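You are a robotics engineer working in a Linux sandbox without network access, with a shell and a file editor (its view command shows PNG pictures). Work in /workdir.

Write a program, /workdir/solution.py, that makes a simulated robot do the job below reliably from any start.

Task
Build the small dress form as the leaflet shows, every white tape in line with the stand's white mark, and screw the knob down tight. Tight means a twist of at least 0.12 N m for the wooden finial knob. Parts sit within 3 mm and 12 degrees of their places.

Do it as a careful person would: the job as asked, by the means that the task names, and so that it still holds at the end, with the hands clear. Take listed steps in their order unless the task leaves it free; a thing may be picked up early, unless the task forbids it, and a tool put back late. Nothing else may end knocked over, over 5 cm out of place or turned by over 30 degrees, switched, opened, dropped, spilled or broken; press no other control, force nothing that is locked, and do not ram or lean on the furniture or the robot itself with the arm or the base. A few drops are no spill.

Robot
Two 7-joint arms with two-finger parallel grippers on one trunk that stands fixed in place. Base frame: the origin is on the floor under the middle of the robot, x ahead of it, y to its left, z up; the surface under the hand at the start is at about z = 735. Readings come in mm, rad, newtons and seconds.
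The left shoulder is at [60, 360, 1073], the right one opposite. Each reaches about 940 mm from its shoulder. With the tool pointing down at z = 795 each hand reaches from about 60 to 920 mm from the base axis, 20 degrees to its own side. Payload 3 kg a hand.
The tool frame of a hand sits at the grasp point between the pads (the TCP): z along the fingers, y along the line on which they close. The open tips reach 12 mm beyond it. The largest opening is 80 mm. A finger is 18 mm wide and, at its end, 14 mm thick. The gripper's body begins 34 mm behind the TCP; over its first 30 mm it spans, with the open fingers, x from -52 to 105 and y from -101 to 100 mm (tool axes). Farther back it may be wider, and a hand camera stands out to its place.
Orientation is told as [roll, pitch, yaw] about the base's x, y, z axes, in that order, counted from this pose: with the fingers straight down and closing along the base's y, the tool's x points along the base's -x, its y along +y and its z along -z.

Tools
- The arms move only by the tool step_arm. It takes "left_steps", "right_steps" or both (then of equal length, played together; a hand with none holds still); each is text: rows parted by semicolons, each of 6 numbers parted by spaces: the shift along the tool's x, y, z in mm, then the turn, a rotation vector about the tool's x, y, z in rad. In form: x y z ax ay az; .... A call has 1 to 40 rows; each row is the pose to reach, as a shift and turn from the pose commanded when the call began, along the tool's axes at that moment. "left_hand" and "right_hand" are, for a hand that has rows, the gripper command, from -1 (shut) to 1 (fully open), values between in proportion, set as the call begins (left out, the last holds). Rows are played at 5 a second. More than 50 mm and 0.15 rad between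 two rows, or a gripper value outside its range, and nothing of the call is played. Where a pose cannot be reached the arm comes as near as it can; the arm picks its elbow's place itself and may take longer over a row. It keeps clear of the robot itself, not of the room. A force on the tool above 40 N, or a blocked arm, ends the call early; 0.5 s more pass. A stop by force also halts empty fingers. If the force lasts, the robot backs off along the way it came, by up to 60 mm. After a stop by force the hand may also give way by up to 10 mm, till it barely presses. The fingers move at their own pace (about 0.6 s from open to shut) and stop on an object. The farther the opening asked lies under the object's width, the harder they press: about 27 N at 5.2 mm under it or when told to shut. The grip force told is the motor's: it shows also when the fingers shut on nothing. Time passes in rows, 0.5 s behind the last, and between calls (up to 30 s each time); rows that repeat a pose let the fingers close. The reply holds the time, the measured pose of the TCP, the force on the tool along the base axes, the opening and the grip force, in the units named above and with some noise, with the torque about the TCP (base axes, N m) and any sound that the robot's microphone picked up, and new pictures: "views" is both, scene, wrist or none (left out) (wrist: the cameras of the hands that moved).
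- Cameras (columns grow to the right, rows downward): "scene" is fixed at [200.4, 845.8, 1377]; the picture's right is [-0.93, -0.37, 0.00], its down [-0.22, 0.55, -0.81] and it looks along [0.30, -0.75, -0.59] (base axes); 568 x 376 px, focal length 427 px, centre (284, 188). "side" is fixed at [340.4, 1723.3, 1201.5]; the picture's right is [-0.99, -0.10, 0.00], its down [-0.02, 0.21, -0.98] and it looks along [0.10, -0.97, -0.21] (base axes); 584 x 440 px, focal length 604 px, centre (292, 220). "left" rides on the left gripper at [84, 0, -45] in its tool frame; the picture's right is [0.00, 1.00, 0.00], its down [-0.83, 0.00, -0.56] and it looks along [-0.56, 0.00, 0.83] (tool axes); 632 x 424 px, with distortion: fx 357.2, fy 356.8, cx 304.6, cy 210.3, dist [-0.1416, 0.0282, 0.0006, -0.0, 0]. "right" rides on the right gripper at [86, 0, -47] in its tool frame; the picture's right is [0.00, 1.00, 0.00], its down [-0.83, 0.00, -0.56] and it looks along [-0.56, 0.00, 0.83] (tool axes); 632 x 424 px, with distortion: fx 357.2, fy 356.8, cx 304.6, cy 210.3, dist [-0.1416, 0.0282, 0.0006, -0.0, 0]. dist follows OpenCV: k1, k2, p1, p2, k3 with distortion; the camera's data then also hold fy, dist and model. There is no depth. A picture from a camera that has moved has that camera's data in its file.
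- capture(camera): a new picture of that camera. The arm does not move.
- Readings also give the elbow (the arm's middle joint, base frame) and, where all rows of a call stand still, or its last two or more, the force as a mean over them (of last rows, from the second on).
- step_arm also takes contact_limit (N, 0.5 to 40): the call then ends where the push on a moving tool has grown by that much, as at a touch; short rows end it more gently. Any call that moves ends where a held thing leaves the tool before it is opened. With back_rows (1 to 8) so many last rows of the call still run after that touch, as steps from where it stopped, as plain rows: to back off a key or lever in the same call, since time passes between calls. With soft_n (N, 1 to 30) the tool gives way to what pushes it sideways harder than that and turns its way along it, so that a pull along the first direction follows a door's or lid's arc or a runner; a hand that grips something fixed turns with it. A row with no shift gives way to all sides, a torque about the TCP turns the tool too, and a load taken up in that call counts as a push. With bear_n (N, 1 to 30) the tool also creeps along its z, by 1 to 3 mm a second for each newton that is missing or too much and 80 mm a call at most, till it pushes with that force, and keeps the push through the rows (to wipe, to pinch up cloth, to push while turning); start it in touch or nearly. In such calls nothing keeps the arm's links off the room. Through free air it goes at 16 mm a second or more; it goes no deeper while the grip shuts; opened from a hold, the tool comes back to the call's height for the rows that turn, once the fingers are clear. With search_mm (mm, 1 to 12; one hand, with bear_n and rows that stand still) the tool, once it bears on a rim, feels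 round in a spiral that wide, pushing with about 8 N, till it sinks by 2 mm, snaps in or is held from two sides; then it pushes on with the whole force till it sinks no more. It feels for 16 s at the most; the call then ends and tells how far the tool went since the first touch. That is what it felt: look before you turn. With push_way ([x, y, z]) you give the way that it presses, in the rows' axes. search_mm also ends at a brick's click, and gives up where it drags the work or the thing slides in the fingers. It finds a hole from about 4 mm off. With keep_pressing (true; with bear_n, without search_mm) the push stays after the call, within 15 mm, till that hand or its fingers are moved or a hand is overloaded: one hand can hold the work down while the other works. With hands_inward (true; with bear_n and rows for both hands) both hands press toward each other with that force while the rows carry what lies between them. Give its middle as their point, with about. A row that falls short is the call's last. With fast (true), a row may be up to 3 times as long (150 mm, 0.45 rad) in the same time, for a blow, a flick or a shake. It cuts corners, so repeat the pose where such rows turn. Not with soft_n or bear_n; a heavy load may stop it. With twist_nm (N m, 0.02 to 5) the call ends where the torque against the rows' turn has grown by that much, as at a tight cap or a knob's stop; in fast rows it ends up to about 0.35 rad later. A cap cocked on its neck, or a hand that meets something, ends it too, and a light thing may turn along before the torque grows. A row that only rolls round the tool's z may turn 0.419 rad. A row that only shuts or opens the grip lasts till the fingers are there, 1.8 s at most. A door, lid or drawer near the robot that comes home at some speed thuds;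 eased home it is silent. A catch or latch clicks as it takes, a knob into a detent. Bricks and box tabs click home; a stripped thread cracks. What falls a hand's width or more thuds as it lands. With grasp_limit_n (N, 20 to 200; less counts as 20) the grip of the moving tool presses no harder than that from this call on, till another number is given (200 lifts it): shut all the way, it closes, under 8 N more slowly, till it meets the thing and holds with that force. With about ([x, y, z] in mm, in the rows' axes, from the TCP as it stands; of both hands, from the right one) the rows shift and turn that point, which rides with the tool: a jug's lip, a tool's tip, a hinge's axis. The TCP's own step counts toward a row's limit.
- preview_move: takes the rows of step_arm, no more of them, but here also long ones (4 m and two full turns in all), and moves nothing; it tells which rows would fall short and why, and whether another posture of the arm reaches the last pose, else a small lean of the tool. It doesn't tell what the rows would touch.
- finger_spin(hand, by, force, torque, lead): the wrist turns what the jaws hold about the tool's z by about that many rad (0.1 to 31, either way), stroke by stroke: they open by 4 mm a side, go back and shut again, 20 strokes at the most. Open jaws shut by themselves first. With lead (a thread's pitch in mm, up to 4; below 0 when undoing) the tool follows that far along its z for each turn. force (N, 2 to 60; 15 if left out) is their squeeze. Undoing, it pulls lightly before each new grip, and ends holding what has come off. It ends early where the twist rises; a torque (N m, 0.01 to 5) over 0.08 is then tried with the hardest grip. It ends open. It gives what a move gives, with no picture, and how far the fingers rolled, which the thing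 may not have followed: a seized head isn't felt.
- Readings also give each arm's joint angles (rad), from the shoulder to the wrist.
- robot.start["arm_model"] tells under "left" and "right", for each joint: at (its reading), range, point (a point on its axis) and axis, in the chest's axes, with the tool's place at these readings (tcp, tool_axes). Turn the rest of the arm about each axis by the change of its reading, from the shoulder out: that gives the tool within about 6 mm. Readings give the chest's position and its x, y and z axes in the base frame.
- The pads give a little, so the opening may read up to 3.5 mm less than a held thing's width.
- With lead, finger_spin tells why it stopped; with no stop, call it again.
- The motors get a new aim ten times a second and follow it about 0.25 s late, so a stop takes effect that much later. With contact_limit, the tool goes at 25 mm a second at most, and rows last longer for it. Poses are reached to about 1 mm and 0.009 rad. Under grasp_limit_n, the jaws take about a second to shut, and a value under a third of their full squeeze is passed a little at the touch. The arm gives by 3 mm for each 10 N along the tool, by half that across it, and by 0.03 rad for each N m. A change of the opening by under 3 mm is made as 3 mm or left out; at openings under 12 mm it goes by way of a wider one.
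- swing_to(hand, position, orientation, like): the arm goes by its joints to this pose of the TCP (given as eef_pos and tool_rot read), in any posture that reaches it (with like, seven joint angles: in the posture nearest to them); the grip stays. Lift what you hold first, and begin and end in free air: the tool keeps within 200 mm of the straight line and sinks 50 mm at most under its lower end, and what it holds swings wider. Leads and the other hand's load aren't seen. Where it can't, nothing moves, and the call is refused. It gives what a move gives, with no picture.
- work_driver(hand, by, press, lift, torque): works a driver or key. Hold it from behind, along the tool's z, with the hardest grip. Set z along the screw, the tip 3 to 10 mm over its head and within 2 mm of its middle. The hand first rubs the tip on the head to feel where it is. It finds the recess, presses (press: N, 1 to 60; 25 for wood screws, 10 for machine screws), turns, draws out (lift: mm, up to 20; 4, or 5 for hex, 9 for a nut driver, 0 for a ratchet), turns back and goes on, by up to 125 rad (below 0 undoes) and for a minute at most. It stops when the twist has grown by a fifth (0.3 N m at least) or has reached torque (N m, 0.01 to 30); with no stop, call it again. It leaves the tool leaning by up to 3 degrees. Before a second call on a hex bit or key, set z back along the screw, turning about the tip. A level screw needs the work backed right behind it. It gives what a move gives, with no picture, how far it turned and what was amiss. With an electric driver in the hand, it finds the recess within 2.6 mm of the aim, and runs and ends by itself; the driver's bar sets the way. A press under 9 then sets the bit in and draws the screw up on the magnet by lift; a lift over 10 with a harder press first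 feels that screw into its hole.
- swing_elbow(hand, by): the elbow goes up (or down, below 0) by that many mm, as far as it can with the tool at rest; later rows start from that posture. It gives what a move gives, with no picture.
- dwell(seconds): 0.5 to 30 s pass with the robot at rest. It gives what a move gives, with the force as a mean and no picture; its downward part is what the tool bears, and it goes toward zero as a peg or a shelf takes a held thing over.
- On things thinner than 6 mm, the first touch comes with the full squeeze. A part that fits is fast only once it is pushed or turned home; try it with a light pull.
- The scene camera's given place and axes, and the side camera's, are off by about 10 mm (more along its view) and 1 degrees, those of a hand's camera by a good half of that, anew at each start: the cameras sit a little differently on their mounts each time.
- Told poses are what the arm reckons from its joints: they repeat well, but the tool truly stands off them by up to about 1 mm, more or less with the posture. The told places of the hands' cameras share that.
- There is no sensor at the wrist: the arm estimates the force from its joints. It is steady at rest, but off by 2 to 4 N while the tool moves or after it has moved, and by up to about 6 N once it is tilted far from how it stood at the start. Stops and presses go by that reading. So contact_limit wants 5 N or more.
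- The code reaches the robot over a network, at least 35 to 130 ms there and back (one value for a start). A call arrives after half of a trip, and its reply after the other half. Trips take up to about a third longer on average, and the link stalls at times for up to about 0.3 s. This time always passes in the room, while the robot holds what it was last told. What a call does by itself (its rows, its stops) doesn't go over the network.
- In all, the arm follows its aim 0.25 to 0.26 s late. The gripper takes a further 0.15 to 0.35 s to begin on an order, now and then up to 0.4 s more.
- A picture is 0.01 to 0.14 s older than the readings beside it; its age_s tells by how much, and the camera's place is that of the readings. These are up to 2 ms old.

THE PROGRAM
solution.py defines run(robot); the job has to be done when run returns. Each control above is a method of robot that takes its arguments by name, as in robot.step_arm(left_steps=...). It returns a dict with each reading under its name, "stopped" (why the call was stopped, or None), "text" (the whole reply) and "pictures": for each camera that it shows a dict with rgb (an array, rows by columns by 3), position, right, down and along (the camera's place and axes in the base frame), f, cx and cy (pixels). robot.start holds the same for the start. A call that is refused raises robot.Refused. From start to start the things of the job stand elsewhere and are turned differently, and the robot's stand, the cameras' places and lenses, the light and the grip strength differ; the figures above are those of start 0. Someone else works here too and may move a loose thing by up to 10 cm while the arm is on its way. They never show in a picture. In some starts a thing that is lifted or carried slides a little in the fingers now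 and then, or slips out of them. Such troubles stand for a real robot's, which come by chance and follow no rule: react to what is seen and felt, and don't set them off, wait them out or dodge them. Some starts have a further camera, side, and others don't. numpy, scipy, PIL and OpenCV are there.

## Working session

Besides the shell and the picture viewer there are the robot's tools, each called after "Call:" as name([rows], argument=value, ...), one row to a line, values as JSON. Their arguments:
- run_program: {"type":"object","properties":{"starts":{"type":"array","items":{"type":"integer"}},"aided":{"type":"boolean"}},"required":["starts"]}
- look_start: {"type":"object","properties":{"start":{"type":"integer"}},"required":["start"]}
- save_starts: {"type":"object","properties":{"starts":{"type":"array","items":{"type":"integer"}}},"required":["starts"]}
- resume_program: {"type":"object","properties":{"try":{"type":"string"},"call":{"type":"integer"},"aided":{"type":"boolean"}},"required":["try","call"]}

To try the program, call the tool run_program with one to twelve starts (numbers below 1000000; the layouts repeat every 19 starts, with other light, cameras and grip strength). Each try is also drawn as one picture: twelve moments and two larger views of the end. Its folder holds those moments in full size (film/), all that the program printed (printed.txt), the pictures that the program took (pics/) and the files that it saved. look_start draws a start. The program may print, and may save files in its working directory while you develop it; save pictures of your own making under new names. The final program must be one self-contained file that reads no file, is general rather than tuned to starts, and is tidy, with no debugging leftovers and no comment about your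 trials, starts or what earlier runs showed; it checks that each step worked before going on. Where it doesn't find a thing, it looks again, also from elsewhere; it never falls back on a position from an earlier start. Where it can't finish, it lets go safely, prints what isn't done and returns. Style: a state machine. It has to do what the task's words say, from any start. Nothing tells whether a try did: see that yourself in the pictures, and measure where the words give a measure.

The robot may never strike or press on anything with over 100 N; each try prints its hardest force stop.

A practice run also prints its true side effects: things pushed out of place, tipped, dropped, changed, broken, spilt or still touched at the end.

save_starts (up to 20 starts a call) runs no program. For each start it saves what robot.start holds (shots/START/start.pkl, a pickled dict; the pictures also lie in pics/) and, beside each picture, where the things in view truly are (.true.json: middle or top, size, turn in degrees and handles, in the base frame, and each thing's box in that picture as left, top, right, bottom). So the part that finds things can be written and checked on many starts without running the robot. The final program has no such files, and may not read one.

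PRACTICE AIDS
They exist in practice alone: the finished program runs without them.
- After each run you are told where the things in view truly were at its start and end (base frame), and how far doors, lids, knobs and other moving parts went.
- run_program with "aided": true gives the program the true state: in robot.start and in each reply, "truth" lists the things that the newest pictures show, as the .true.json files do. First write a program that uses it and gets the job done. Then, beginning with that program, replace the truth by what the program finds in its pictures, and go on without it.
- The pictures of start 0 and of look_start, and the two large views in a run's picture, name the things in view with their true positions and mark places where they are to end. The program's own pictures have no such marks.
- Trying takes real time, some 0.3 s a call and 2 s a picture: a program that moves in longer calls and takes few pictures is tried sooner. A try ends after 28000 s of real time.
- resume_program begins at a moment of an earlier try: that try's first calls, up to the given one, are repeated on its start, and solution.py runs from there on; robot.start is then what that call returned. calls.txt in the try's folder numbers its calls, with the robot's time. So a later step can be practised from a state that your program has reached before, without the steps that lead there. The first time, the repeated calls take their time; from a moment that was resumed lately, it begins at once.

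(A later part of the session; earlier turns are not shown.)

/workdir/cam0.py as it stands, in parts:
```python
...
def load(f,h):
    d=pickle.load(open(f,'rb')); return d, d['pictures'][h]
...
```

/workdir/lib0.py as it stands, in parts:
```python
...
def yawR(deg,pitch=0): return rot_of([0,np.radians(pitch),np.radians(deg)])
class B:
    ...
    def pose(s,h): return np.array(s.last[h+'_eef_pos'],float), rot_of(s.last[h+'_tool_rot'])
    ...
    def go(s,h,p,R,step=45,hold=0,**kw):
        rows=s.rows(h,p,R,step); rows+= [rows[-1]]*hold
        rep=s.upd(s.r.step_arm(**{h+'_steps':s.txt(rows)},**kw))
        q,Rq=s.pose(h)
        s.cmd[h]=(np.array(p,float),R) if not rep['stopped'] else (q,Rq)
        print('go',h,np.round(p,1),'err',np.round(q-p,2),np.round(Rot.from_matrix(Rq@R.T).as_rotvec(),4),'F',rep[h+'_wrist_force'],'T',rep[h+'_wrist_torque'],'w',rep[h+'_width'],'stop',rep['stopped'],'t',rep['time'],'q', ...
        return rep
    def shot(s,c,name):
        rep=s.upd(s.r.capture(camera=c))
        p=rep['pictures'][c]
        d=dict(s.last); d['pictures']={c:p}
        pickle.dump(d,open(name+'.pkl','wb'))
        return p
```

View /workdir/tmp/a.png

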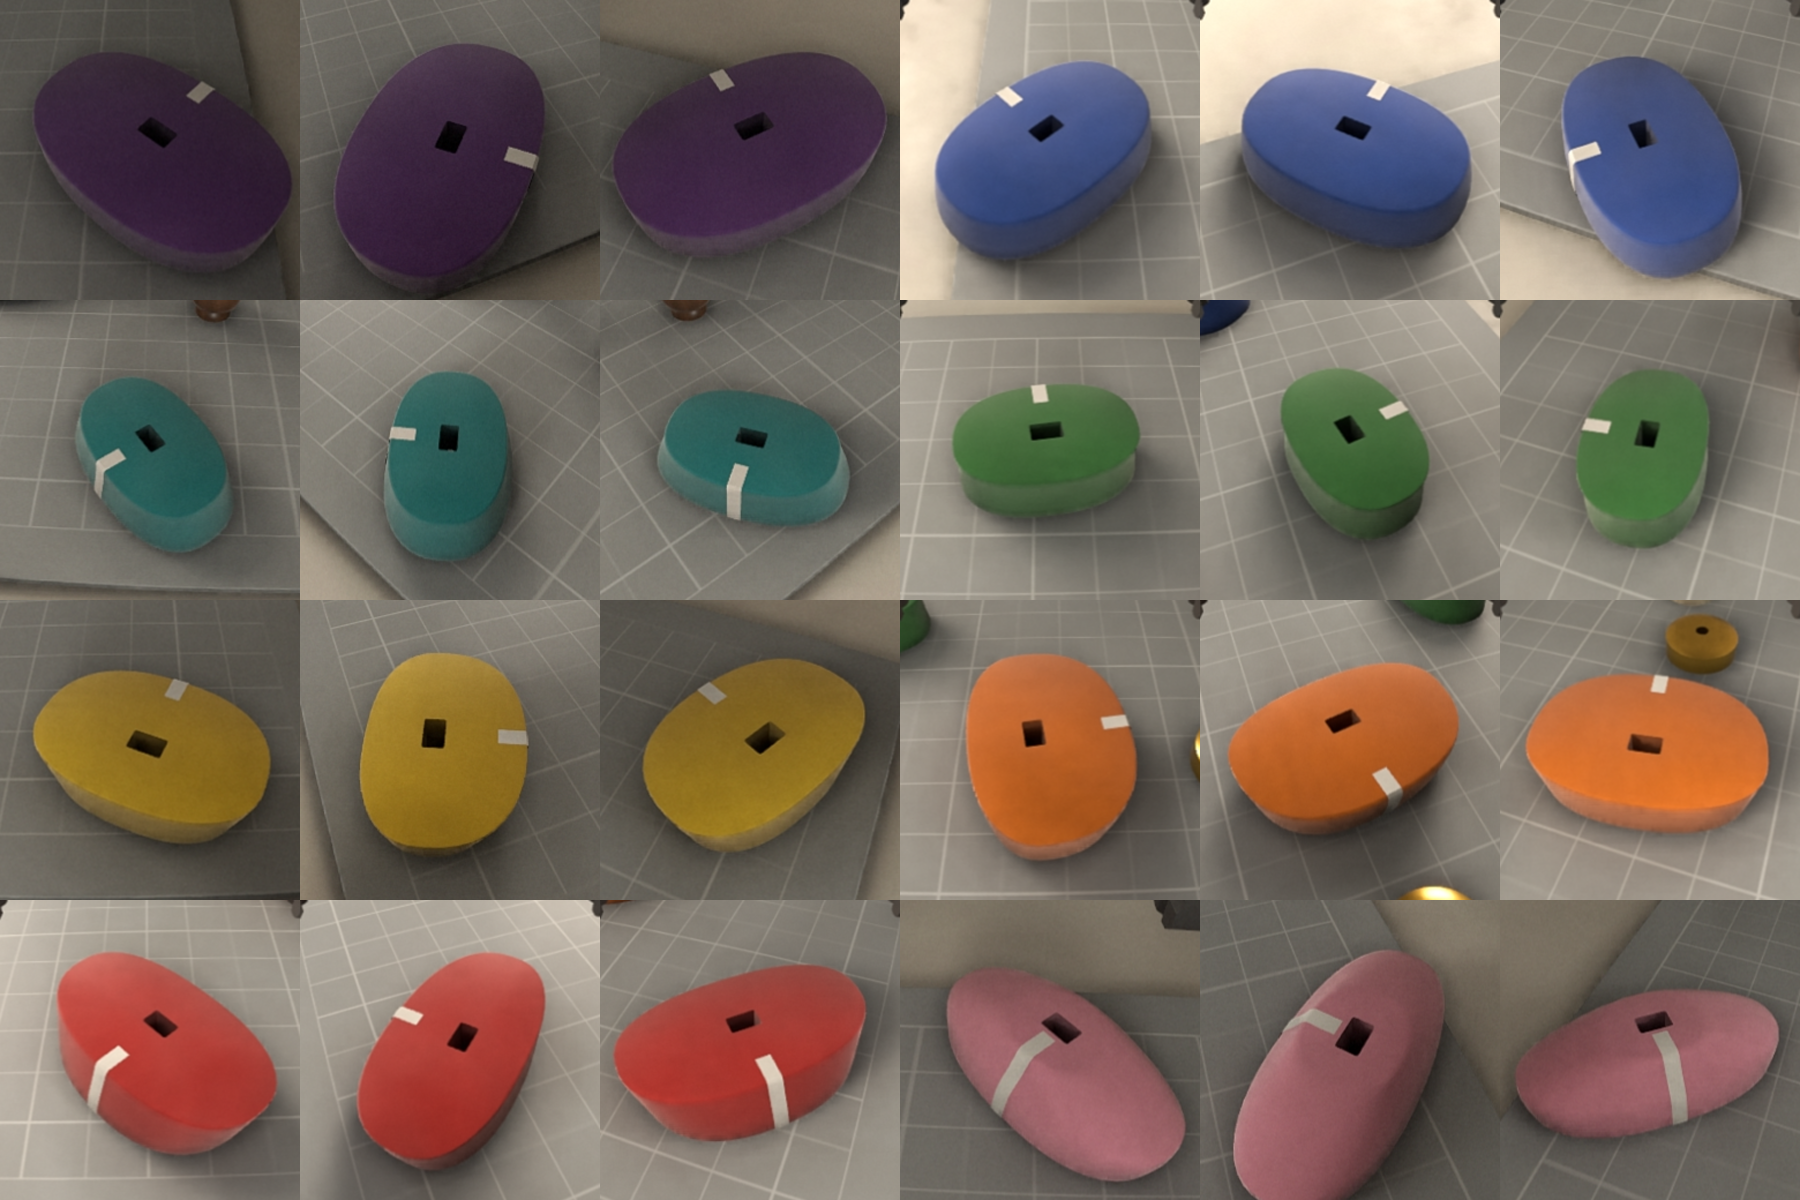

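View /workdir/tmp/b.png

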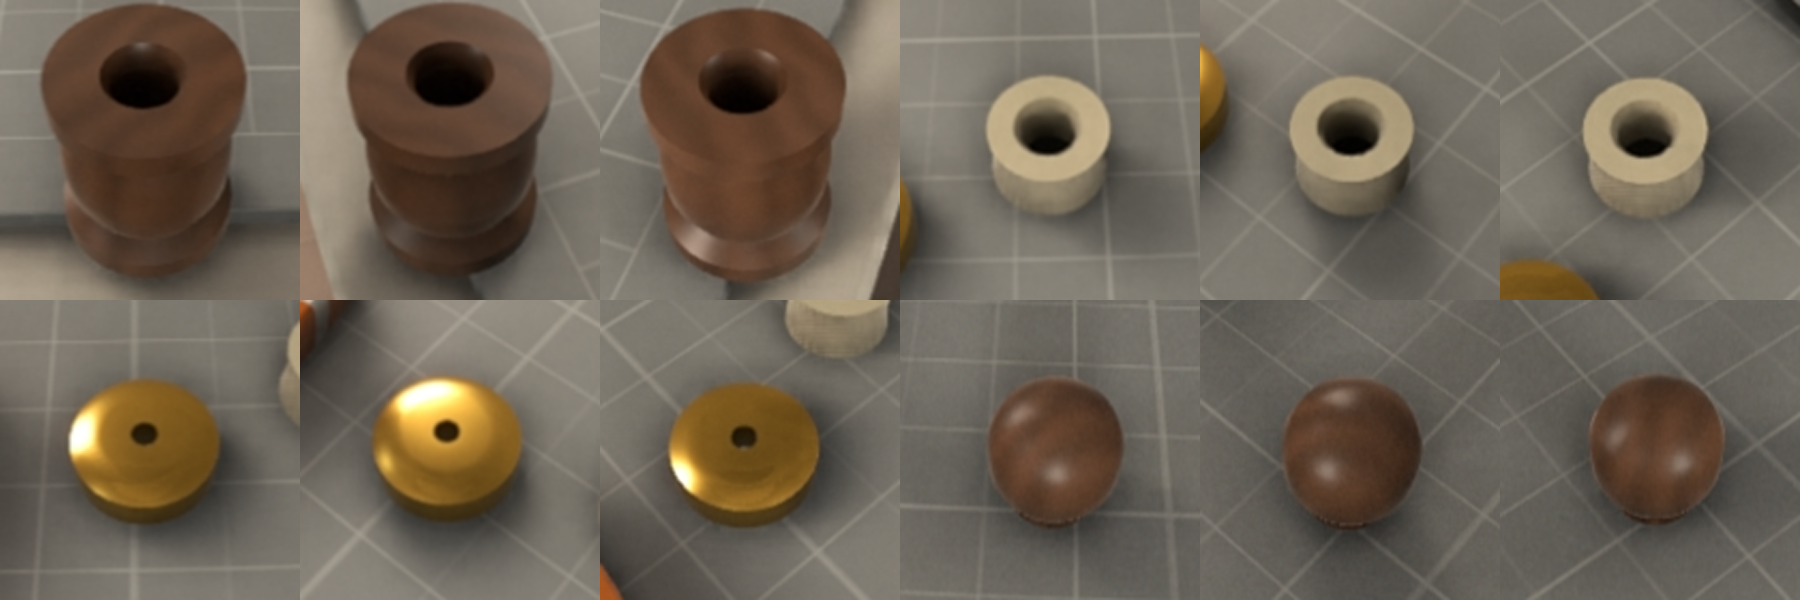

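View /workdir/tmp/m_left_0.png

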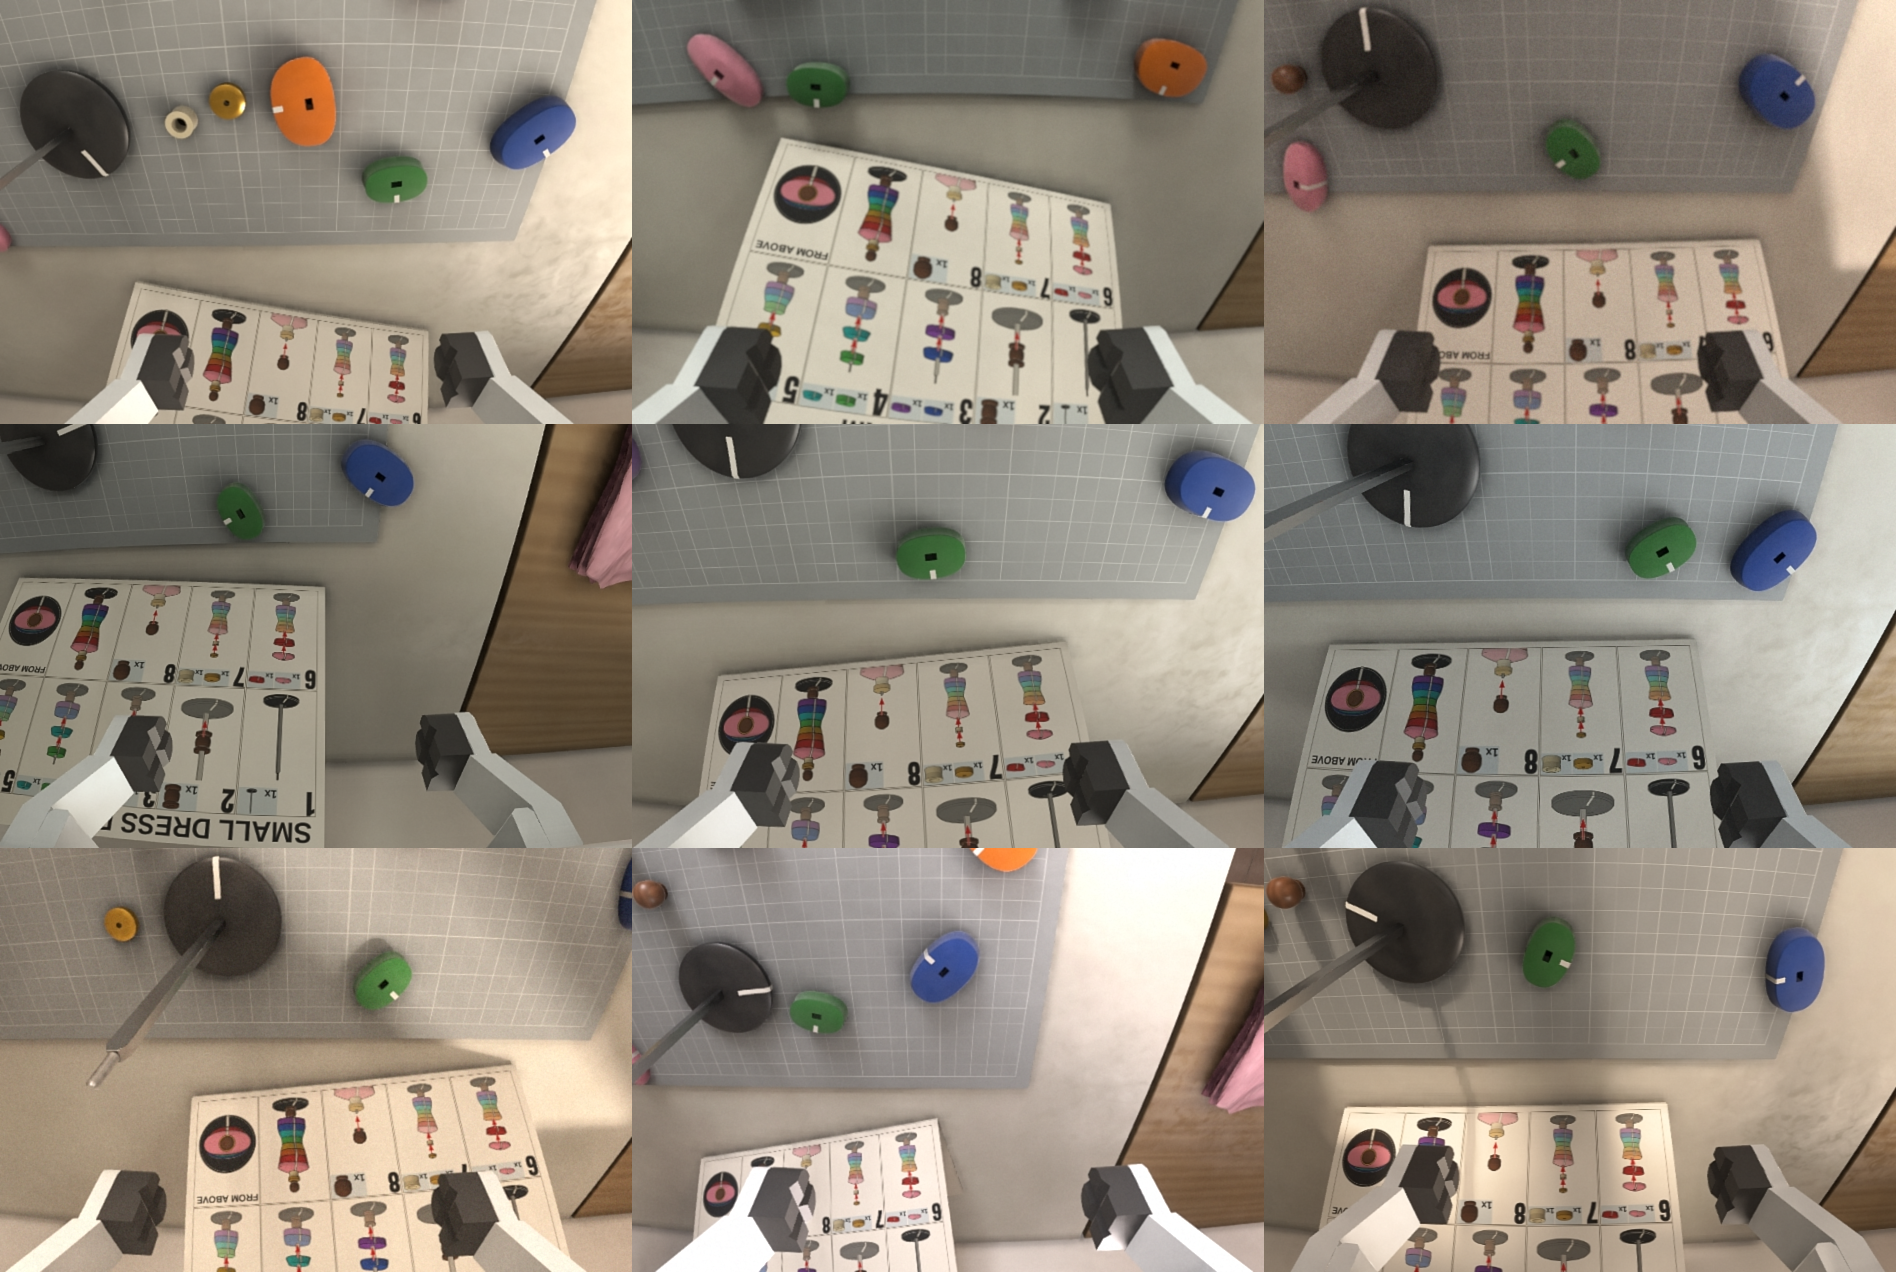

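View /workdir/tmp/m_right_9.png

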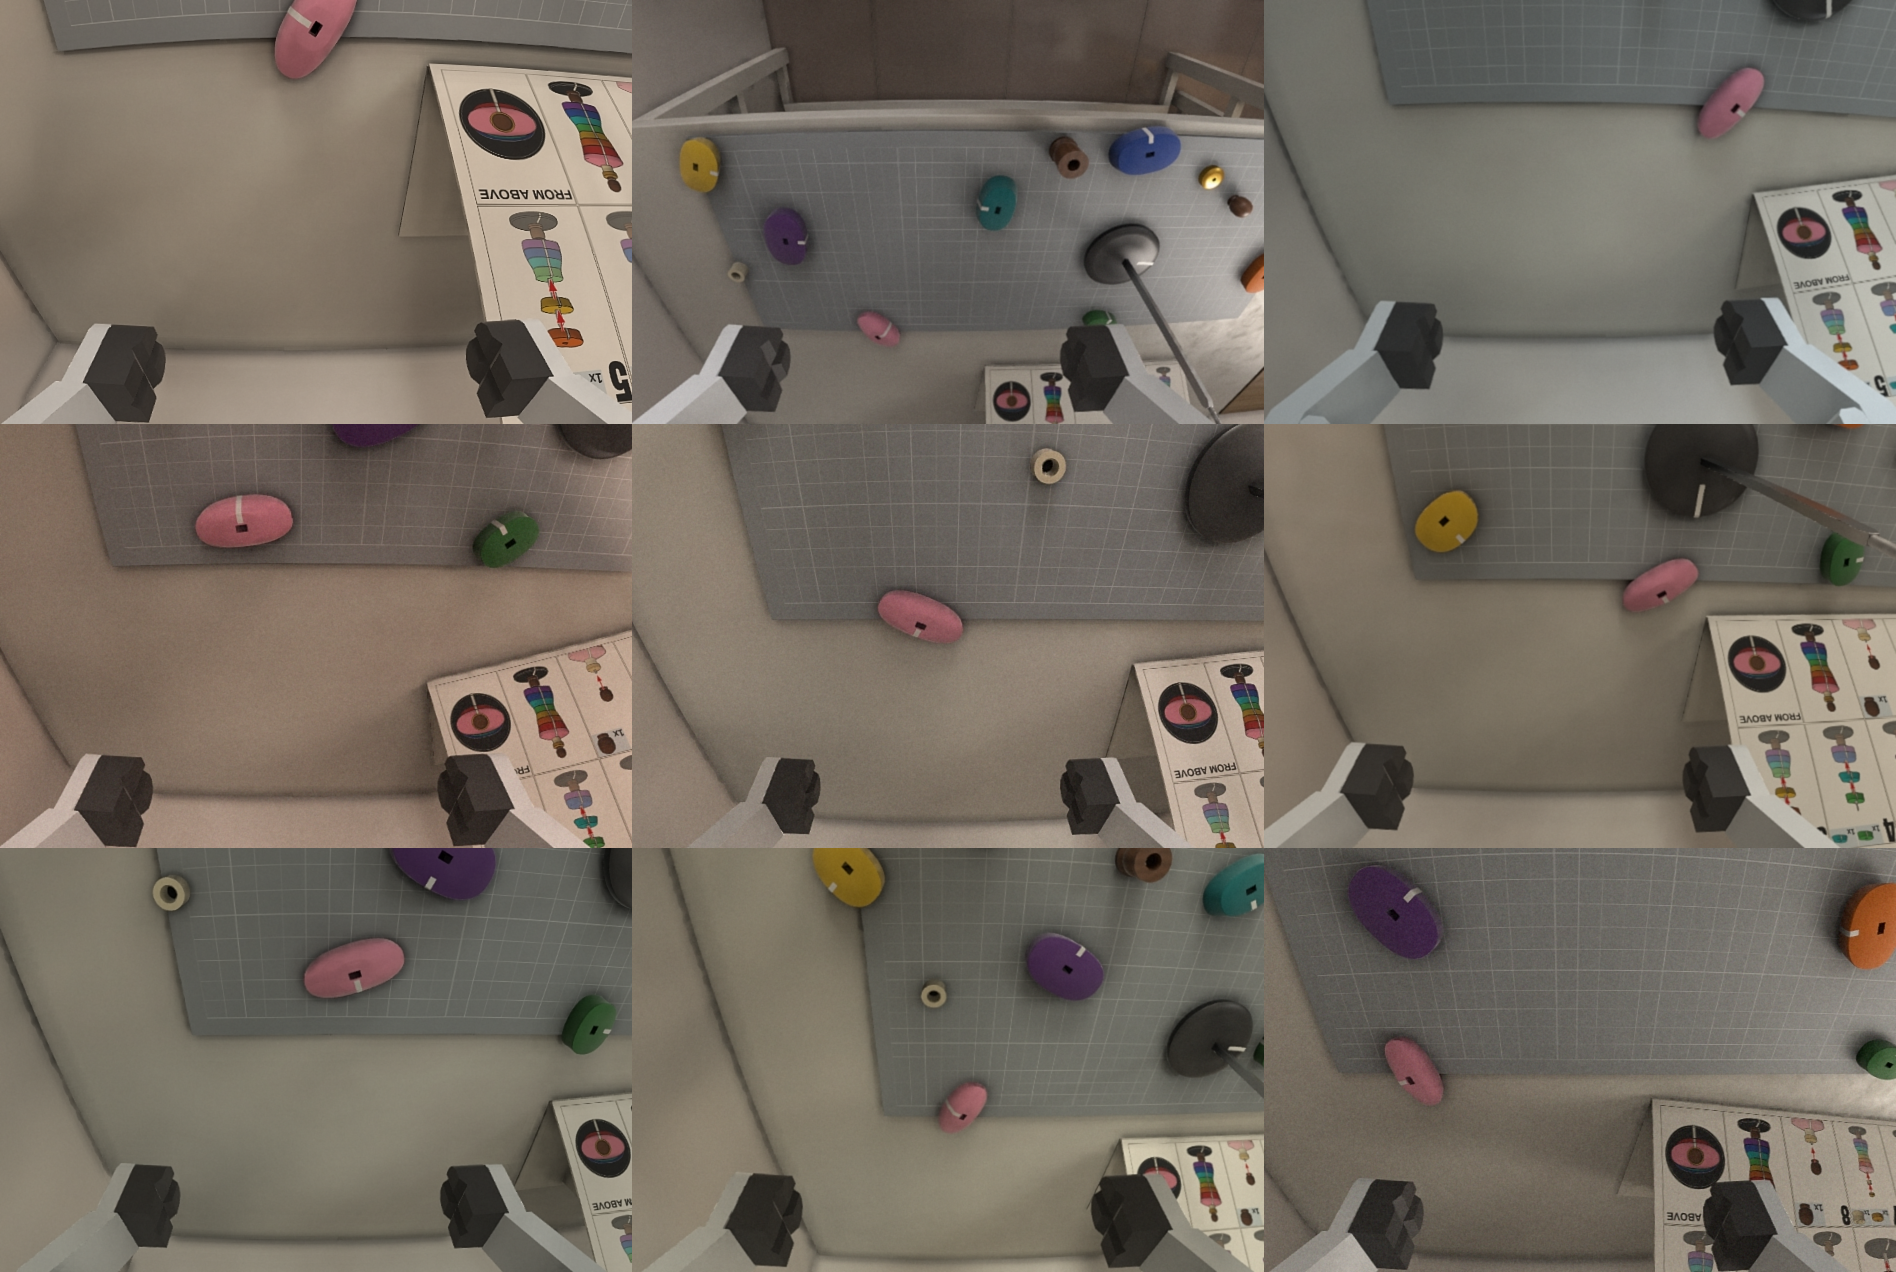

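```bash
cd /workdir; cat > kin0.py <<'EOF'
import numpy as np,pickle,re,cv2
from scipy.spatial.transform import Rotation as Rot
R0=np.diag([-1.,1.,-1.])
def rot_of(rpy): return Rot.from_euler('xyz',rpy).as_matrix()@R0
def rod(v): return cv2.Rodrigues(np.asarray(v,float))[0]
class Kin:
    def __init__(s,start,h):
        m=start['arm_model'][h]; A=np.array(start['chest axes']).T; c=np.array(start['chest position'])
        s.at=np.array(m['at']); s.lim=np.array(m['range']); s.P=np.array(m['point'])@A.T+c; s.A=np.array(m['axis'])@A.T
        s.tcp=A@m['tcp']+c; s.R=A@np.array(m['tool_axes']).T
    def fk(s,q):
        R=np.eye(3); t=np.zeros(3); P=[];A=[]
        for p,a,d in zip(s.P,s.A,q-s.at):
            P.append(R@p+t); A.append(R@a); Q=rod(a*d); t=t+R@(p-Q@p); R=R@Q
        return np.array(P),np.array(A),R@s.tcp+t,R@s.R
    def step(s,q,p,R,n=4):
        for _ in range(n):
            P,A,t,Rt=s.fk(q); J=np.r_[np.cross(A,t-P).T/1000,A.T]; e=np.r_[(p-t)/1000,cv2.Rodrigues(R@Rt.T)[0].ravel()]
            q=np.clip(q+J.T@np.linalg.solve(J@J.T+1e-5*np.eye(6),e),s.lim[:,0],s.lim[:,1])
        return q
    def follow(s,q,p,R,n=10):
        _,_,p0,Ra=s.fk(q); w=Rot.from_matrix(Ra.T@R).as_rotvec()
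        for i in range(1,n+1): q=s.step(q,p0+(p-p0)*i/n,Ra@rod(w*i/n))
        return q
if __name__=='__main__':
    st=pickle.load(open('shots/0/start.pkl','rb')); K={h:Kin(st,h) for h in('left','right')}; last={}
    for l in open('runs/004_start0/printed.txt'):
        if not l.startswith('go'): continue
        h=l.split()[1]; q=np.array(eval(l.split(' q ')[1].split(']')[0]+']'))
        P,A,t,R=K[h].fk(q)
        if h in last and np.abs(q-last[h]).max()>0.1:
            qs=K[h].follow(last[h],t,R); P2=K[h].fk(qs)[0]
            print(h,t.round(),'dq',np.abs(qs-q).max().round(2),'elbow',P[3].round(),(P2[3]-P[3]).round(),'wrist',(P2[5]-P[5]).round())
        last[h]=q
EOF
python3 kin0.py | awk 'NR%2==0' | head -50
```

```text
left [502. 231. 811.] dq 0.0 elbow [ 224.  324. 1353.] [ 0.  0. -0.] wrist [0. 0. 0.]
left [447. 231. 901.] dq 0.0 elbow [ 109.  344. 1395.] [ 0.  0. -0.] wrist [0. 0. 0.]
left [ 492.  217. 1040.] dq 0.0 elbow [  62.  353. 1399.] [0. 0. 0.] wrist [0. 0. 0.]
left [376. 324. 811.] dq 0.01 elbow [ 153.  353. 1386.] [ 0.  0. -0.] wrist [0. 0. 0.]
left [321. 323. 900.] dq 1.36 elbow [ -89.  109. 1219.] [ 40. 281. 160.] wrist [ 9. 69. 34.]
left [ 365.  309. 1039.] dq 0.01 elbow [ -74.  114. 1241.] [-2.  4.  4.] wrist [-0.  1. -0.]
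left [528. 455. 811.] dq 0.01 elbow [ 249.  138. 1219.] [0. 2. 2.] wrist [-0.  0. -0.]
left [473. 455. 901.] dq 0.01 elbow [ 175.  129. 1273.] [-0.  2.  2.] wrist [-0.  0. -0.]
left [ 518.  441. 1040.] dq 0.02 elbow [ 137.  161. 1320.] [-2.  4.  4.] wrist [-1.  1. -0.]
left [580. 322. 810.] dq 0.0 elbow [ 201.   82. 1168.] [0. 0. 0.] wrist [-0.  0. -0.]
left [526. 322. 901.] dq 0.01 elbow [ 133.   81. 1226.] [-0. -2. -3.] wrist [ 0. -0.  0.]
left [ 571.  307. 1040.] dq 0.0 elbow [ 131.  119. 1281.] [-0.  1.  1.] wrist [-0.  0.  0.]
left [502. 162. 836.] dq 0.0 elbow [  50.   39. 1132.] [-0. -0. -0.] wrist [ 0. -0. -0.]
left [447. 163. 926.] dq 0.01 elbow [ -20.   59. 1172.] [0. 1. 2.] wrist [-0.  0. -0.]
left [ 498.  152. 1040.] dq 0.01 elbow [  26.   70. 1219.] [-0.  1.  3.] wrist [-0.  0. -0.]
left [519. 118. 840.] dq 0.0 elbow [  53.   37. 1116.] [0. 0. 1.] wrist [-0.  0.  0.]
left [464. 118. 929.] dq 0.01 elbow [ -11.   53. 1158.] [0. 1. 2.] wrist [-0.  0. -0.]
left [ 515.  109. 1040.] dq 0.0 elbow [  40.   62. 1205.] [-0.  0.  1.] wrist [-0.  0.  0.]
left [319.  66. 821.] dq 0.01 elbow [-145.  112. 1130.] [1. 0. 2.] wrist [ 0. -0. -0.]
left [264.  66. 911.] dq 0.08 elbow [-190.  191. 1199.] [ -7.  -7. -26.] wrist [-0. -2.  0.]
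left [ 309.   52. 1040.] dq 0.01 elbow [-154.  180. 1242.] [1. 2. 3.] wrist [ 0.  0. -0.]
right [ 400. -349. 1040.] dq 0.0 elbow [ -58. -369. 1377.] [ 0. -0. -0.] wrist [ 0. -0. -0.]
right [ 554. -356.  811.] dq 0.0 elbow [ 244. -354. 1343.] [-0.  0. -0.] wrist [ 0.  0. -0.]
right [ 499. -356.  900.] dq 0.0 elbow [ 138. -359. 1390.] [ 0. -0.  0.] wrist [ 0. -0. -0.]
right [ 544. -370. 1040.] dq 0.0 elbow [  93. -363. 1398.] [0. 0. 0.] wrist [ 0.  0. -0.]
right [ 364. -326.  811.] dq 0.02 elbow [ 146. -349. 1388.] [-0.  0. -0.] wrist [-0.  0.  0.]
right [ 313. -325.  897.] dq 1.41 elbow [ -85.  -70. 1034.] [  21. -298.  341.] wrist [  6. -63.  46.]
right [ 359. -337. 1036.] dq 0.0 elbow [ -14.  -52. 1155.] [-0. -0.  0.] wrist [-0. -0.  0.]
right [358. -78. 837.] dq 0.0 elbow [-109.  -88. 1134.] [-0.  0. -0.] wrist [ 0.  0. -0.]
right [304. -80. 927.] dq 0.0 elbow [-171. -143. 1149.] [-0.  0. -0.] wrist [ 0.  0. -0.]
right [ 356.  -87. 1036.] dq 0.06 elbow [-119. -116. 1195.] [  2.   9. -17.] wrist [0. 2. 0.]
right [ 637. -161.  806.] dq 0.0 elbow [ 204.  -89. 1184.] [-0.  0. -0.] wrist [ 0.  0. -0.]
right [ 582. -163.  897.] dq 0.01 elbow [ 134.  -91. 1243.] [ 1. -1.  2.] wrist [-0. -0. -0.]
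right [ 629. -176. 1036.] dq 0.0 elbow [ 155. -103. 1251.] [ 0.  1. -1.] wrist [ 0.  0. -0.]
right [ 457. -101.  842.] dq 0.01 elbow [  33.  -86. 1249.] [ 1. -1.  2.] wrist [-0. -0.  0.]
right [ 402. -104.  932.] dq 0.0 elbow [ -50. -131. 1278.] [-0.  0. -0.] wrist [0. 0. 0.]
right [ 454. -112. 1036.] dq 0.01 elbow [ -23. -117. 1274.] [ 0. -3.  3.] wrist [-0. -1.  0.]
```

```bash
cd /workdir; cat lib0.py > solution.py; cat >> solution.py <<'EOF'
def run(robot):
    b=B(robot)
    T={t['name']:t for t in robot.start['truth']}
    pickle.dump(robot.start,open('start.pkl','wb'))
    def cam_pose(c,yaw,pitch,roll=0):
        R=rot_of(np.radians([roll,pitch,yaw])); return np.array(c)-R@[85,0,-47],R
    for h in ('left','right'):
        p,R=b.cmd[h]; b.go(h,[p[0],p[1],1130],R)
    b.go('right',[420,-340,1130],yawR(0))
    for h,s in (('left',1),('right',-1)):
        for i,(x,y,roll) in enumerate([(420,90,0),(600,90,0),(600,320,10),(420,320,10)]):
            b.go(h,*cam_pose([x,s*y,1207],0,24,s*roll),hold=1); b.shot(h,'%s_s%d'%(h,i))
        c=np.array([t for t in b.last['truth']+list(T.values()) if 'stand' in t['name']][0]['centre'])
        for i,yaw in enumerate((35,-45,-125)):
            R=yawR(s*yaw)
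            if i==0: b.go(h,np.r_[c[:2],1090]+R@[-25,0,0],R)
            b.go(h,np.r_[c[:2],1040]+R@[-25,0,0],R,hold=1); b.shot(h,'%s_r%d'%(h,i))
        b.go(h,np.r_[c[:2],1090],yawR(s*-45))
        b.go(h,[420,s*350,1130],yawR(0))
    p,R=b.pose('right'); q=b.last['right_joint angles']
    print(robot.swing_to(hand='right',position=[450,-300,1100],orientation=[0,0,0.5],like=[q[0]-0.5,q[1],q[2]+0.5,q[3],0.3,q[5],q[6]-0.5])['text'])
EOF
```

```text
(no output)
```

Call:
run_program(starts=[0,1,2,3,4,5,6,7,8,9], aided=true)

```text
start 0: the program ran to its end; ended at 50 s after 38 calls; force stops 0; side effects: none; picture: runs/005_start0/film.png
truly, at the start (base frame, mm): iron dress form stand middle [506.0, 8.0, 869.0], turned 112.0 degrees; turned column middle [304.0, 66.0, 761.0], turned 7.0 degrees; purple felt slice middle [539.0, -356.0, 751.0], turned 49.0 degrees; blue felt slice middle [514.0, 455.0, 751.0], turned 132.0 degrees; teal felt slice middle [352.0, -81.0, 751.0], turned -143.0 degrees; green felt slice middle [566.0, 321.0, 751.0], turned 99.0 degrees; yellow felt slice middle [349.0, -325.0, 751.0], turned 66.0 degrees; orange felt slice middle [487.0, 231.0, 751.0], turned 9.0 degrees; red felt slice middle [361.0, 323.0, 751.0], turned -137.0 degrees; pink felt slice middle [626.0, -179.0, 752.0], turned -137.0 degrees; cream felt neck middle [504.0, 118.0, 749.0], turned -4.0 degrees; brass neck cap middle [487.0, 162.0, 746.0], turned -101.0 degrees; wooden finial knob middle [449.0, -110.0, 756.0], turned -5.0 degrees; dress form project board middle [482.0, 45.0, 738.0], turned -89.0 degrees; dress form leaflet middle [870.0, 186.0, 868.0], turned -105.0 degrees
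truly, at the end (base frame, mm): iron dress form stand middle [506.0, 8.0, 869.0], turned 112.0 degrees; turned column middle [304.0, 66.0, 761.0], turned 7.0 degrees; purple felt slice middle [539.0, -356.0, 751.0], turned 49.0 degrees; blue felt slice middle [514.0, 455.0, 751.0], turned 132.0 degrees; teal felt slice middle [352.0, -81.0, 751.0], turned -143.0 degrees; green felt slice middle [566.0, 321.0, 751.0], turned 99.0 degrees; yellow felt slice middle [349.0, -325.0, 751.0], turned 66.0 degrees; orange felt slice middle [487.0, 231.0, 751.0], turned 9.0 degrees; red felt slice middle [361.0, 323.0, 751.0], turned -137.0 degrees; pink felt slice middle [626.0, -179.0, 752.0], turned -137.0 degrees; cream felt neck middle [504.0, 118.0, 749.0], turned -4.0 degrees; brass neck cap middle [487.0, 162.0, 746.0], turned -101.0 degrees; wooden finial knob middle [449.0, -110.0, 756.0], turned -5.0 degrees
 [-0.0018 -0.0019 -0.0042] F [-0.4, -1.7, -2.2] T [-0.11, 0.11, 0.05] w 80.2 stop None t 28.9 q [0.269, 0.728, 0.197, 0.817, 0.049, 1.986, 0.459] []
go right [ 658.8 -328.2 1130.1] err [-0.83 -0.64 -0.34] [-0.0032 -0.0019 -0.0006] F [-1.5, 0.0, 0.6] T [-0.18, -0.16, 0.06] w 80.2 stop None t 31.1 q [0.052, 0.454, 0.072, 1.246, -0.164, 1.873, 0.073] []
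go right [ 478.8 -328.2 1130.1] err [-0.73 -0.34 -0.14] [-0.0013 -0.0039 -0.0014] F [-2.8, -2.3, -0.9] T [0.06, -0.35, 0.06] w 80.2 stop None t 33.0 q [0.047, -0.148, 0.084, 2.044, -0.112, 1.677, 0.105] []
go right [ 526.5   -6.3 1090. ] err [ 0.32 -1.96  0.2 ] [ 0.0039  0.0021 -0.0021] F [-2.4, -0.3, -0.6] T [-0.12, -0.28, -0.08] w 80.2 stop None t 36.0 q [0.288, 0.103, 0.372, 1.897, -0.038, 1.148, 1.285] []
go right [ 526.5   -6.3 1040. ] err [ 0.32 -0.76  0.5 ] [ 0.0028  0.0005 -0.0021] F [-2.6, -1.4, -1.3] T [-0.06, -0.34, 0.05] w 80.2 stop None t 37.9 q [0.293, 0.148, 0.368, 1.974, -0.059, 1.03, 1.3] []
go right [ 523.7   25.7 1040. ] err [ 0.42 -0.68  0.2 ] [ 0.0014  0.0042 -0.0014] F [-3.3, -1.6, 0.1] T [-0.01, -0.32, 0.07] w 80.2 stop None t 40.7 q [0.239, 0.215, 0.482, 1.901, -0.11, 1.054, -0.016] []
go right [ 491.7   28.5 1040. ] err [ 0.64 -0.58  0.4 ] [ 0.0056 -0.001  -0.0017] F [-3.2, -1.6, 0.3] T [0.05, -0.36, 0.05] w 80.2 stop None t 43.6 q [0.141, 0.15, 0.613, 1.993, -0.098, 1.023, -1.381] []
go right [ 506.    8. 1090.] err [-0.1 -0.1  0.6] [ 0.0014 -0.0014 -0.0014] F [-4.3, -0.6, -0.8] T [-0.19, -0.49, -0.02] w 80.2 stop None t 46.2 q [0.194, 0.086, 0.511, 1.923, -0.047, 1.141, -0.061] []
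go right [ 420 -350 1130] err [-0.8 -0.4 -0.5] [ 0.005 -0.004 -0.003] F [-2.3, -0.3, 1.6] T [-0.16, -0.11, 0.09] w 80.2 stop None t 48.8 q [-0.133, -0.637, 0.131, 2.515, 0.087, 1.257, -0.049] []
time: 50.3
left_eef_pos: [419.9, 350.1, 1130.0]
left_tool_rot: [0.002, -0.003, -0.002]
left_wrist_force: [0.5, -0.3, 1.3]
left_wrist_torque: [0.0, 0.01, 0.02]
left_width: 80.2
left_gripper_force: 0.2
left_joint angles: [-0.131, -0.635, 0.134, 2.513, 0.082, 1.257, -0.051]
left_elbow: [-59.0, 333.0, 1376.2]
right_eef_pos: [450.0, -299.9, 1100.1]
right_tool_rot: [0.0, -0.002, 0.499]
right_wrist_force: [-2.6, -2.3, -0.4]
right_wrist_torque: [0.13, -0.3, 0.0]
right_width: 80.2
right_gripper_force: 0.1
right_joint angles: [-0.52, -0.602, 0.588, 2.478, 0.346, 1.203, -0.642]
right_elbow: [-23.9, -258.9, 1372.1]
chest position: [-0.2, 0.1, 1072.8]
chest axes: [[1.0, 0.0001, 0.0002], [-0.0001, 1.0, 0.0], [-0.0002, 0.0, 1.0]]

start 1: the program ran to its end; ended at 50 s after 38 calls; force stops 0; side effects: none; picture: runs/005_start1/film.png
truly, at the start (base frame, mm): iron dress form stand middle [329.0, 39.0, 869.0], turned 179.0 degrees; turned column middle [369.0, 211.0, 761.0], turned -43.0 degrees; purple felt slice middle [454.0, 12.0, 751.0], turned 105.0 degrees; blue felt slice middle [455.0, 312.0, 751.0], turned 173.0 degrees; teal felt slice middle [471.0, -183.0, 751.0], turned 156.0 degrees; green felt slice middle [591.0, 48.0, 751.0], turned 84.0 degrees; yellow felt slice middle [395.0, -405.0, 750.0], turned 141.0 degrees; orange felt slice middle [566.0, 414.0, 751.0], turned 78.0 degrees; red felt slice middle [326.0, 461.0, 751.0], turned -136.0 degrees; pink felt slice middle [574.0, -53.0, 752.0], turned 40.0 degrees; cream felt neck middle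 [343.0, -326.0, 749.0], turned 173.0 degrees; brass neck cap middle [321.0, 357.0, 746.0], turned 18.0 degrees; wooden finial knob middle [269.0, -295.0, 756.0], turned 30.0 degrees; dress form leaflet middle [794.0, 174.0, 868.0], turned -103.0 degrees; dress form project board middle [425.0, 40.0, 738.0], turned -90.0 degrees
truly, at the end (base frame, mm): iron dress form stand middle [329.0, 39.0, 869.0], turned 179.0 degrees; turned column middle [369.0, 211.0, 761.0], turned -43.0 degrees; purple felt slice middle [454.0, 12.0, 751.0], turned 105.0 degrees; blue felt slice middle [455.0, 312.0, 751.0], turned 173.0 degrees; teal felt slice middle [471.0, -183.0, 751.0], turned 156.0 degrees; green felt slice middle [591.0, 48.0, 751.0], turned 84.0 degrees; yellow felt slice middle [395.0, -405.0, 750.0], turned 141.0 degrees; orange felt slice middle [566.0, 414.0, 751.0], turned 78.0 degrees; red felt slice middle [326.0, 461.0, 751.0], turned -136.0 degrees; pink felt slice middle [574.0, -53.0, 752.0], turned 40.0 degrees; cream felt neck middle [343.0, -326.0, 749.0], turned 173.0 degrees; brass neck cap middle [321.0, 357.0, 746.0], turned 18.0 degrees; wooden finial knob middle [269.0, -295.0, 756.0], turned 30.0 degrees
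.21] [-0.      0.0001  0.001 ] F [-0.3, -3.3, -0.9] T [0.14, 0.07, -0.2] w 80.0 stop None t 28.9 q [0.25, 0.737, 0.239, 0.808, 0.024, 1.991, 0.464] []
go right [ 658.8 -328.2 1130.1] err [-1.23 -0.94  0.06] [ 0.0005 -0.0019  0.0018] F [-2.5, -0.7, 1.0] T [0.07, -0.25, -0.02] w 80.0 stop None t 31.0 q [0.021, 0.454, 0.113, 1.25, -0.178, 1.873, 0.079] []
go right [ 478.8 -328.2 1130.1] err [-0.33 -0.74 -0.24] [ 0.0005 -0.0019  0.0018] F [-1.5, -2.2, 1.4] T [-0.04, -0.27, -0.03] w 80.0 stop None t 33.1 q [0.007, -0.148, 0.12, 2.044, -0.108, 1.677, 0.096] []
go right [ 349.5   24.7 1090. ] err [-0.28 -0.26 -0.1 ] [ 0.0016 -0.0011  0.0029] F [-0.6, -1.4, -1.4] T [0.09, -0.14, -0.11] w 80.0 stop None t 35.7 q [0.225, -0.274, 0.656, 2.258, 0.187, 1.108, 1.388] []
go right [ 349.5   24.7 1040. ] err [-0.48  0.04  0.  ] [ 0.0005 -0.0028  0.0019] F [-1.9, -3.0, -0.3] T [0.23, -0.17, 0.13] w 80.0 stop None t 36.9 q [0.22, -0.209, 0.686, 2.337, 0.159, 0.972, 1.414] []
go right [ 346.7   56.7 1040. ] err [-0.68 -0.58  0.2 ] [-0.0028  0.0028  0.0016] F [-0.4, -1.7, 0.3] T [0.08, -0.16, 0.08] w 80.0 stop None t 39.8 q [0.354, -0.11, 0.602, 2.258, 0.075, 0.979, 0.126] []
go right [ 314.7   59.5 1040. ] err [-0.26 -0.48  0.1 ] [-0.0013 -0.0034 -0.0007] F [-0.3, -0.8, -0.4] T [0.13, -0.04, -0.02] w 80.0 stop None t 42.7 q [0.489, -0.155, 0.525, 2.309, 0.091, 0.97, -1.225] []
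go right [ 329.   39. 1090.] err [-0.2 -0.8  0. ] [-0.0007  0.0035 -0.0014] F [-1.3, -0.3, -0.1] T [-0.02, -0.05, 0.02] w 80.0 stop None t 45.4 q [0.297, -0.269, 0.637, 2.255, 0.178, 1.114, 0.052] []
go right [ 420 -350 1130] err [-0.3 -0.3  0.2] [0.004 0.004 0.004] F [-0.5, -0.6, 0.8] T [0.15, 0.0, -0.12] w 80.0 stop None t 47.9 q [-0.096, -0.628, 0.103, 2.51, 0.066, 1.264, -0.037] []
time: 49.5
left_eef_pos: [419.8, 349.9, 1129.9]
left_tool_rot: [-0.002, 0.0, -0.002]
left_wrist_force: [-1.2, 1.3, 0.0]
left_wrist_torque: [-0.14, -0.18, 0.06]
left_width: 80.0
left_gripper_force: 0.1
left_joint angles: [0.058, -0.627, -0.026, 2.512, -0.014, 1.257, 0.04]
left_elbow: [-58.0, 368.9, 1377.1]
right_eef_pos: [449.9, -299.4, 1100.0]
right_tool_rot: [0.0, -0.002, 0.503]
right_wrist_force: [-1.0, -1.4, 1.3]
right_wrist_torque: [0.04, -0.08, 0.06]
right_width: 80.0
right_gripper_force: 0.1
right_joint angles: [-0.511, -0.6, 0.583, 2.478, 0.34, 1.201, -0.642]
right_elbow: [-24.0, -261.1, 1373.1]
chest position: [-0.0, 0.1, 1072.8]
chest axes: [[1.0, 0.0001, 0.0001], [-0.0001, 1.0, -0.0001], [-0.0001, 0.0001, 1.0]]

start 2: the program ran to its end; ended at 49 s after 38 calls; force stops 0; side effects: none; picture: runs/005_start2/film.png
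truly, at the start (base frame, mm): iron dress form stand middle [520.0, -60.0, 869.0], turned -90.0 degrees; turned column middle [403.0, -127.0, 761.0], turned 164.0 degrees; purple felt slice middle [479.0, -455.0, 751.0], turned 36.0 degrees; blue felt slice middle [537.0, 318.0, 751.0], turned -125.0 degrees; teal felt slice middle [382.0, -229.0, 751.0], turned 56.0 degrees; green felt slice middle [600.0, 122.0, 751.0], turned 40.0 degrees; yellow felt slice middle [376.0, -447.0, 751.0], turned 71.0 degrees; orange felt slice middle [336.0, 135.0, 751.0], turned 124.0 degrees; red felt slice middle [329.0, -21.0, 751.0], turned 9.0 degrees; pink felt slice middle [633.0, -182.0, 752.0], turned 161.0 degrees; cream felt neck middle [291.0, -369.0, 748.0], turned 133.0 degrees; brass neck cap middle [414.0, 23.0, 746.0], turned -88.0 degrees; wooden finial knob middle [519.0, -150.0, 756.0], turned 89.0 degrees; dress form project board middle [475.0, -60.0, 738.0], turned -90.0 degrees; dress form leaflet middle [828.0, 154.0, 868.0], turned -88.0 degrees
truly, at the end (base frame, mm): iron dress form stand middle [520.0, -60.0, 869.0], turned -90.0 degrees; turned column middle [403.0, -127.0, 761.0], turned 164.0 degrees; purple felt slice middle [479.0, -455.0, 751.0], turned 36.0 degrees; blue felt slice middle [537.0, 318.0, 751.0], turned -125.0 degrees; teal felt slice middle [382.0, -229.0, 751.0], turned 56.0 degrees; green felt slice middle [600.0, 122.0, 751.0], turned 40.0 degrees; yellow felt slice middle [376.0, -447.0, 751.0], turned 71.0 degrees; orange felt slice middle [336.0, 135.0, 751.0], turned 124.0 degrees; red felt slice middle [329.0, -21.0, 751.0], turned 9.0 degrees; pink felt slice middle [633.0, -182.0, 752.0], turned 161.0 degrees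; cream felt neck middle [291.0, -369.0, 748.0], turned 133.0 degrees; brass neck cap middle [414.0, 23.0, 746.0], turned -88.0 degrees; wooden finial knob middle [519.0, -150.0, 756.0], turned 89.0 degrees; dress form project board middle [475.0, -60.0, 738.0], turned -90.0 degrees
.43 -0.4  -0.49] [-0.0018  0.0021  0.0008] F [-1.1, -1.0, -1.1] T [0.03, -0.06, -0.1] w 80.0 stop None t 29.3 q [0.236, 0.742, 0.271, 0.803, 0.003, 1.995, 0.473] []
go right [ 658.8 -328.2 1130.1] err [-0.43 -0.64 -0.44] [ 0.0032  0.0021 -0.0034] F [-2.5, -0.4, -0.8] T [-0.01, -0.06, -0.05] w 80.0 stop None t 31.5 q [-0.002, 0.461, 0.145, 1.243, -0.185, 1.88, 0.089] []
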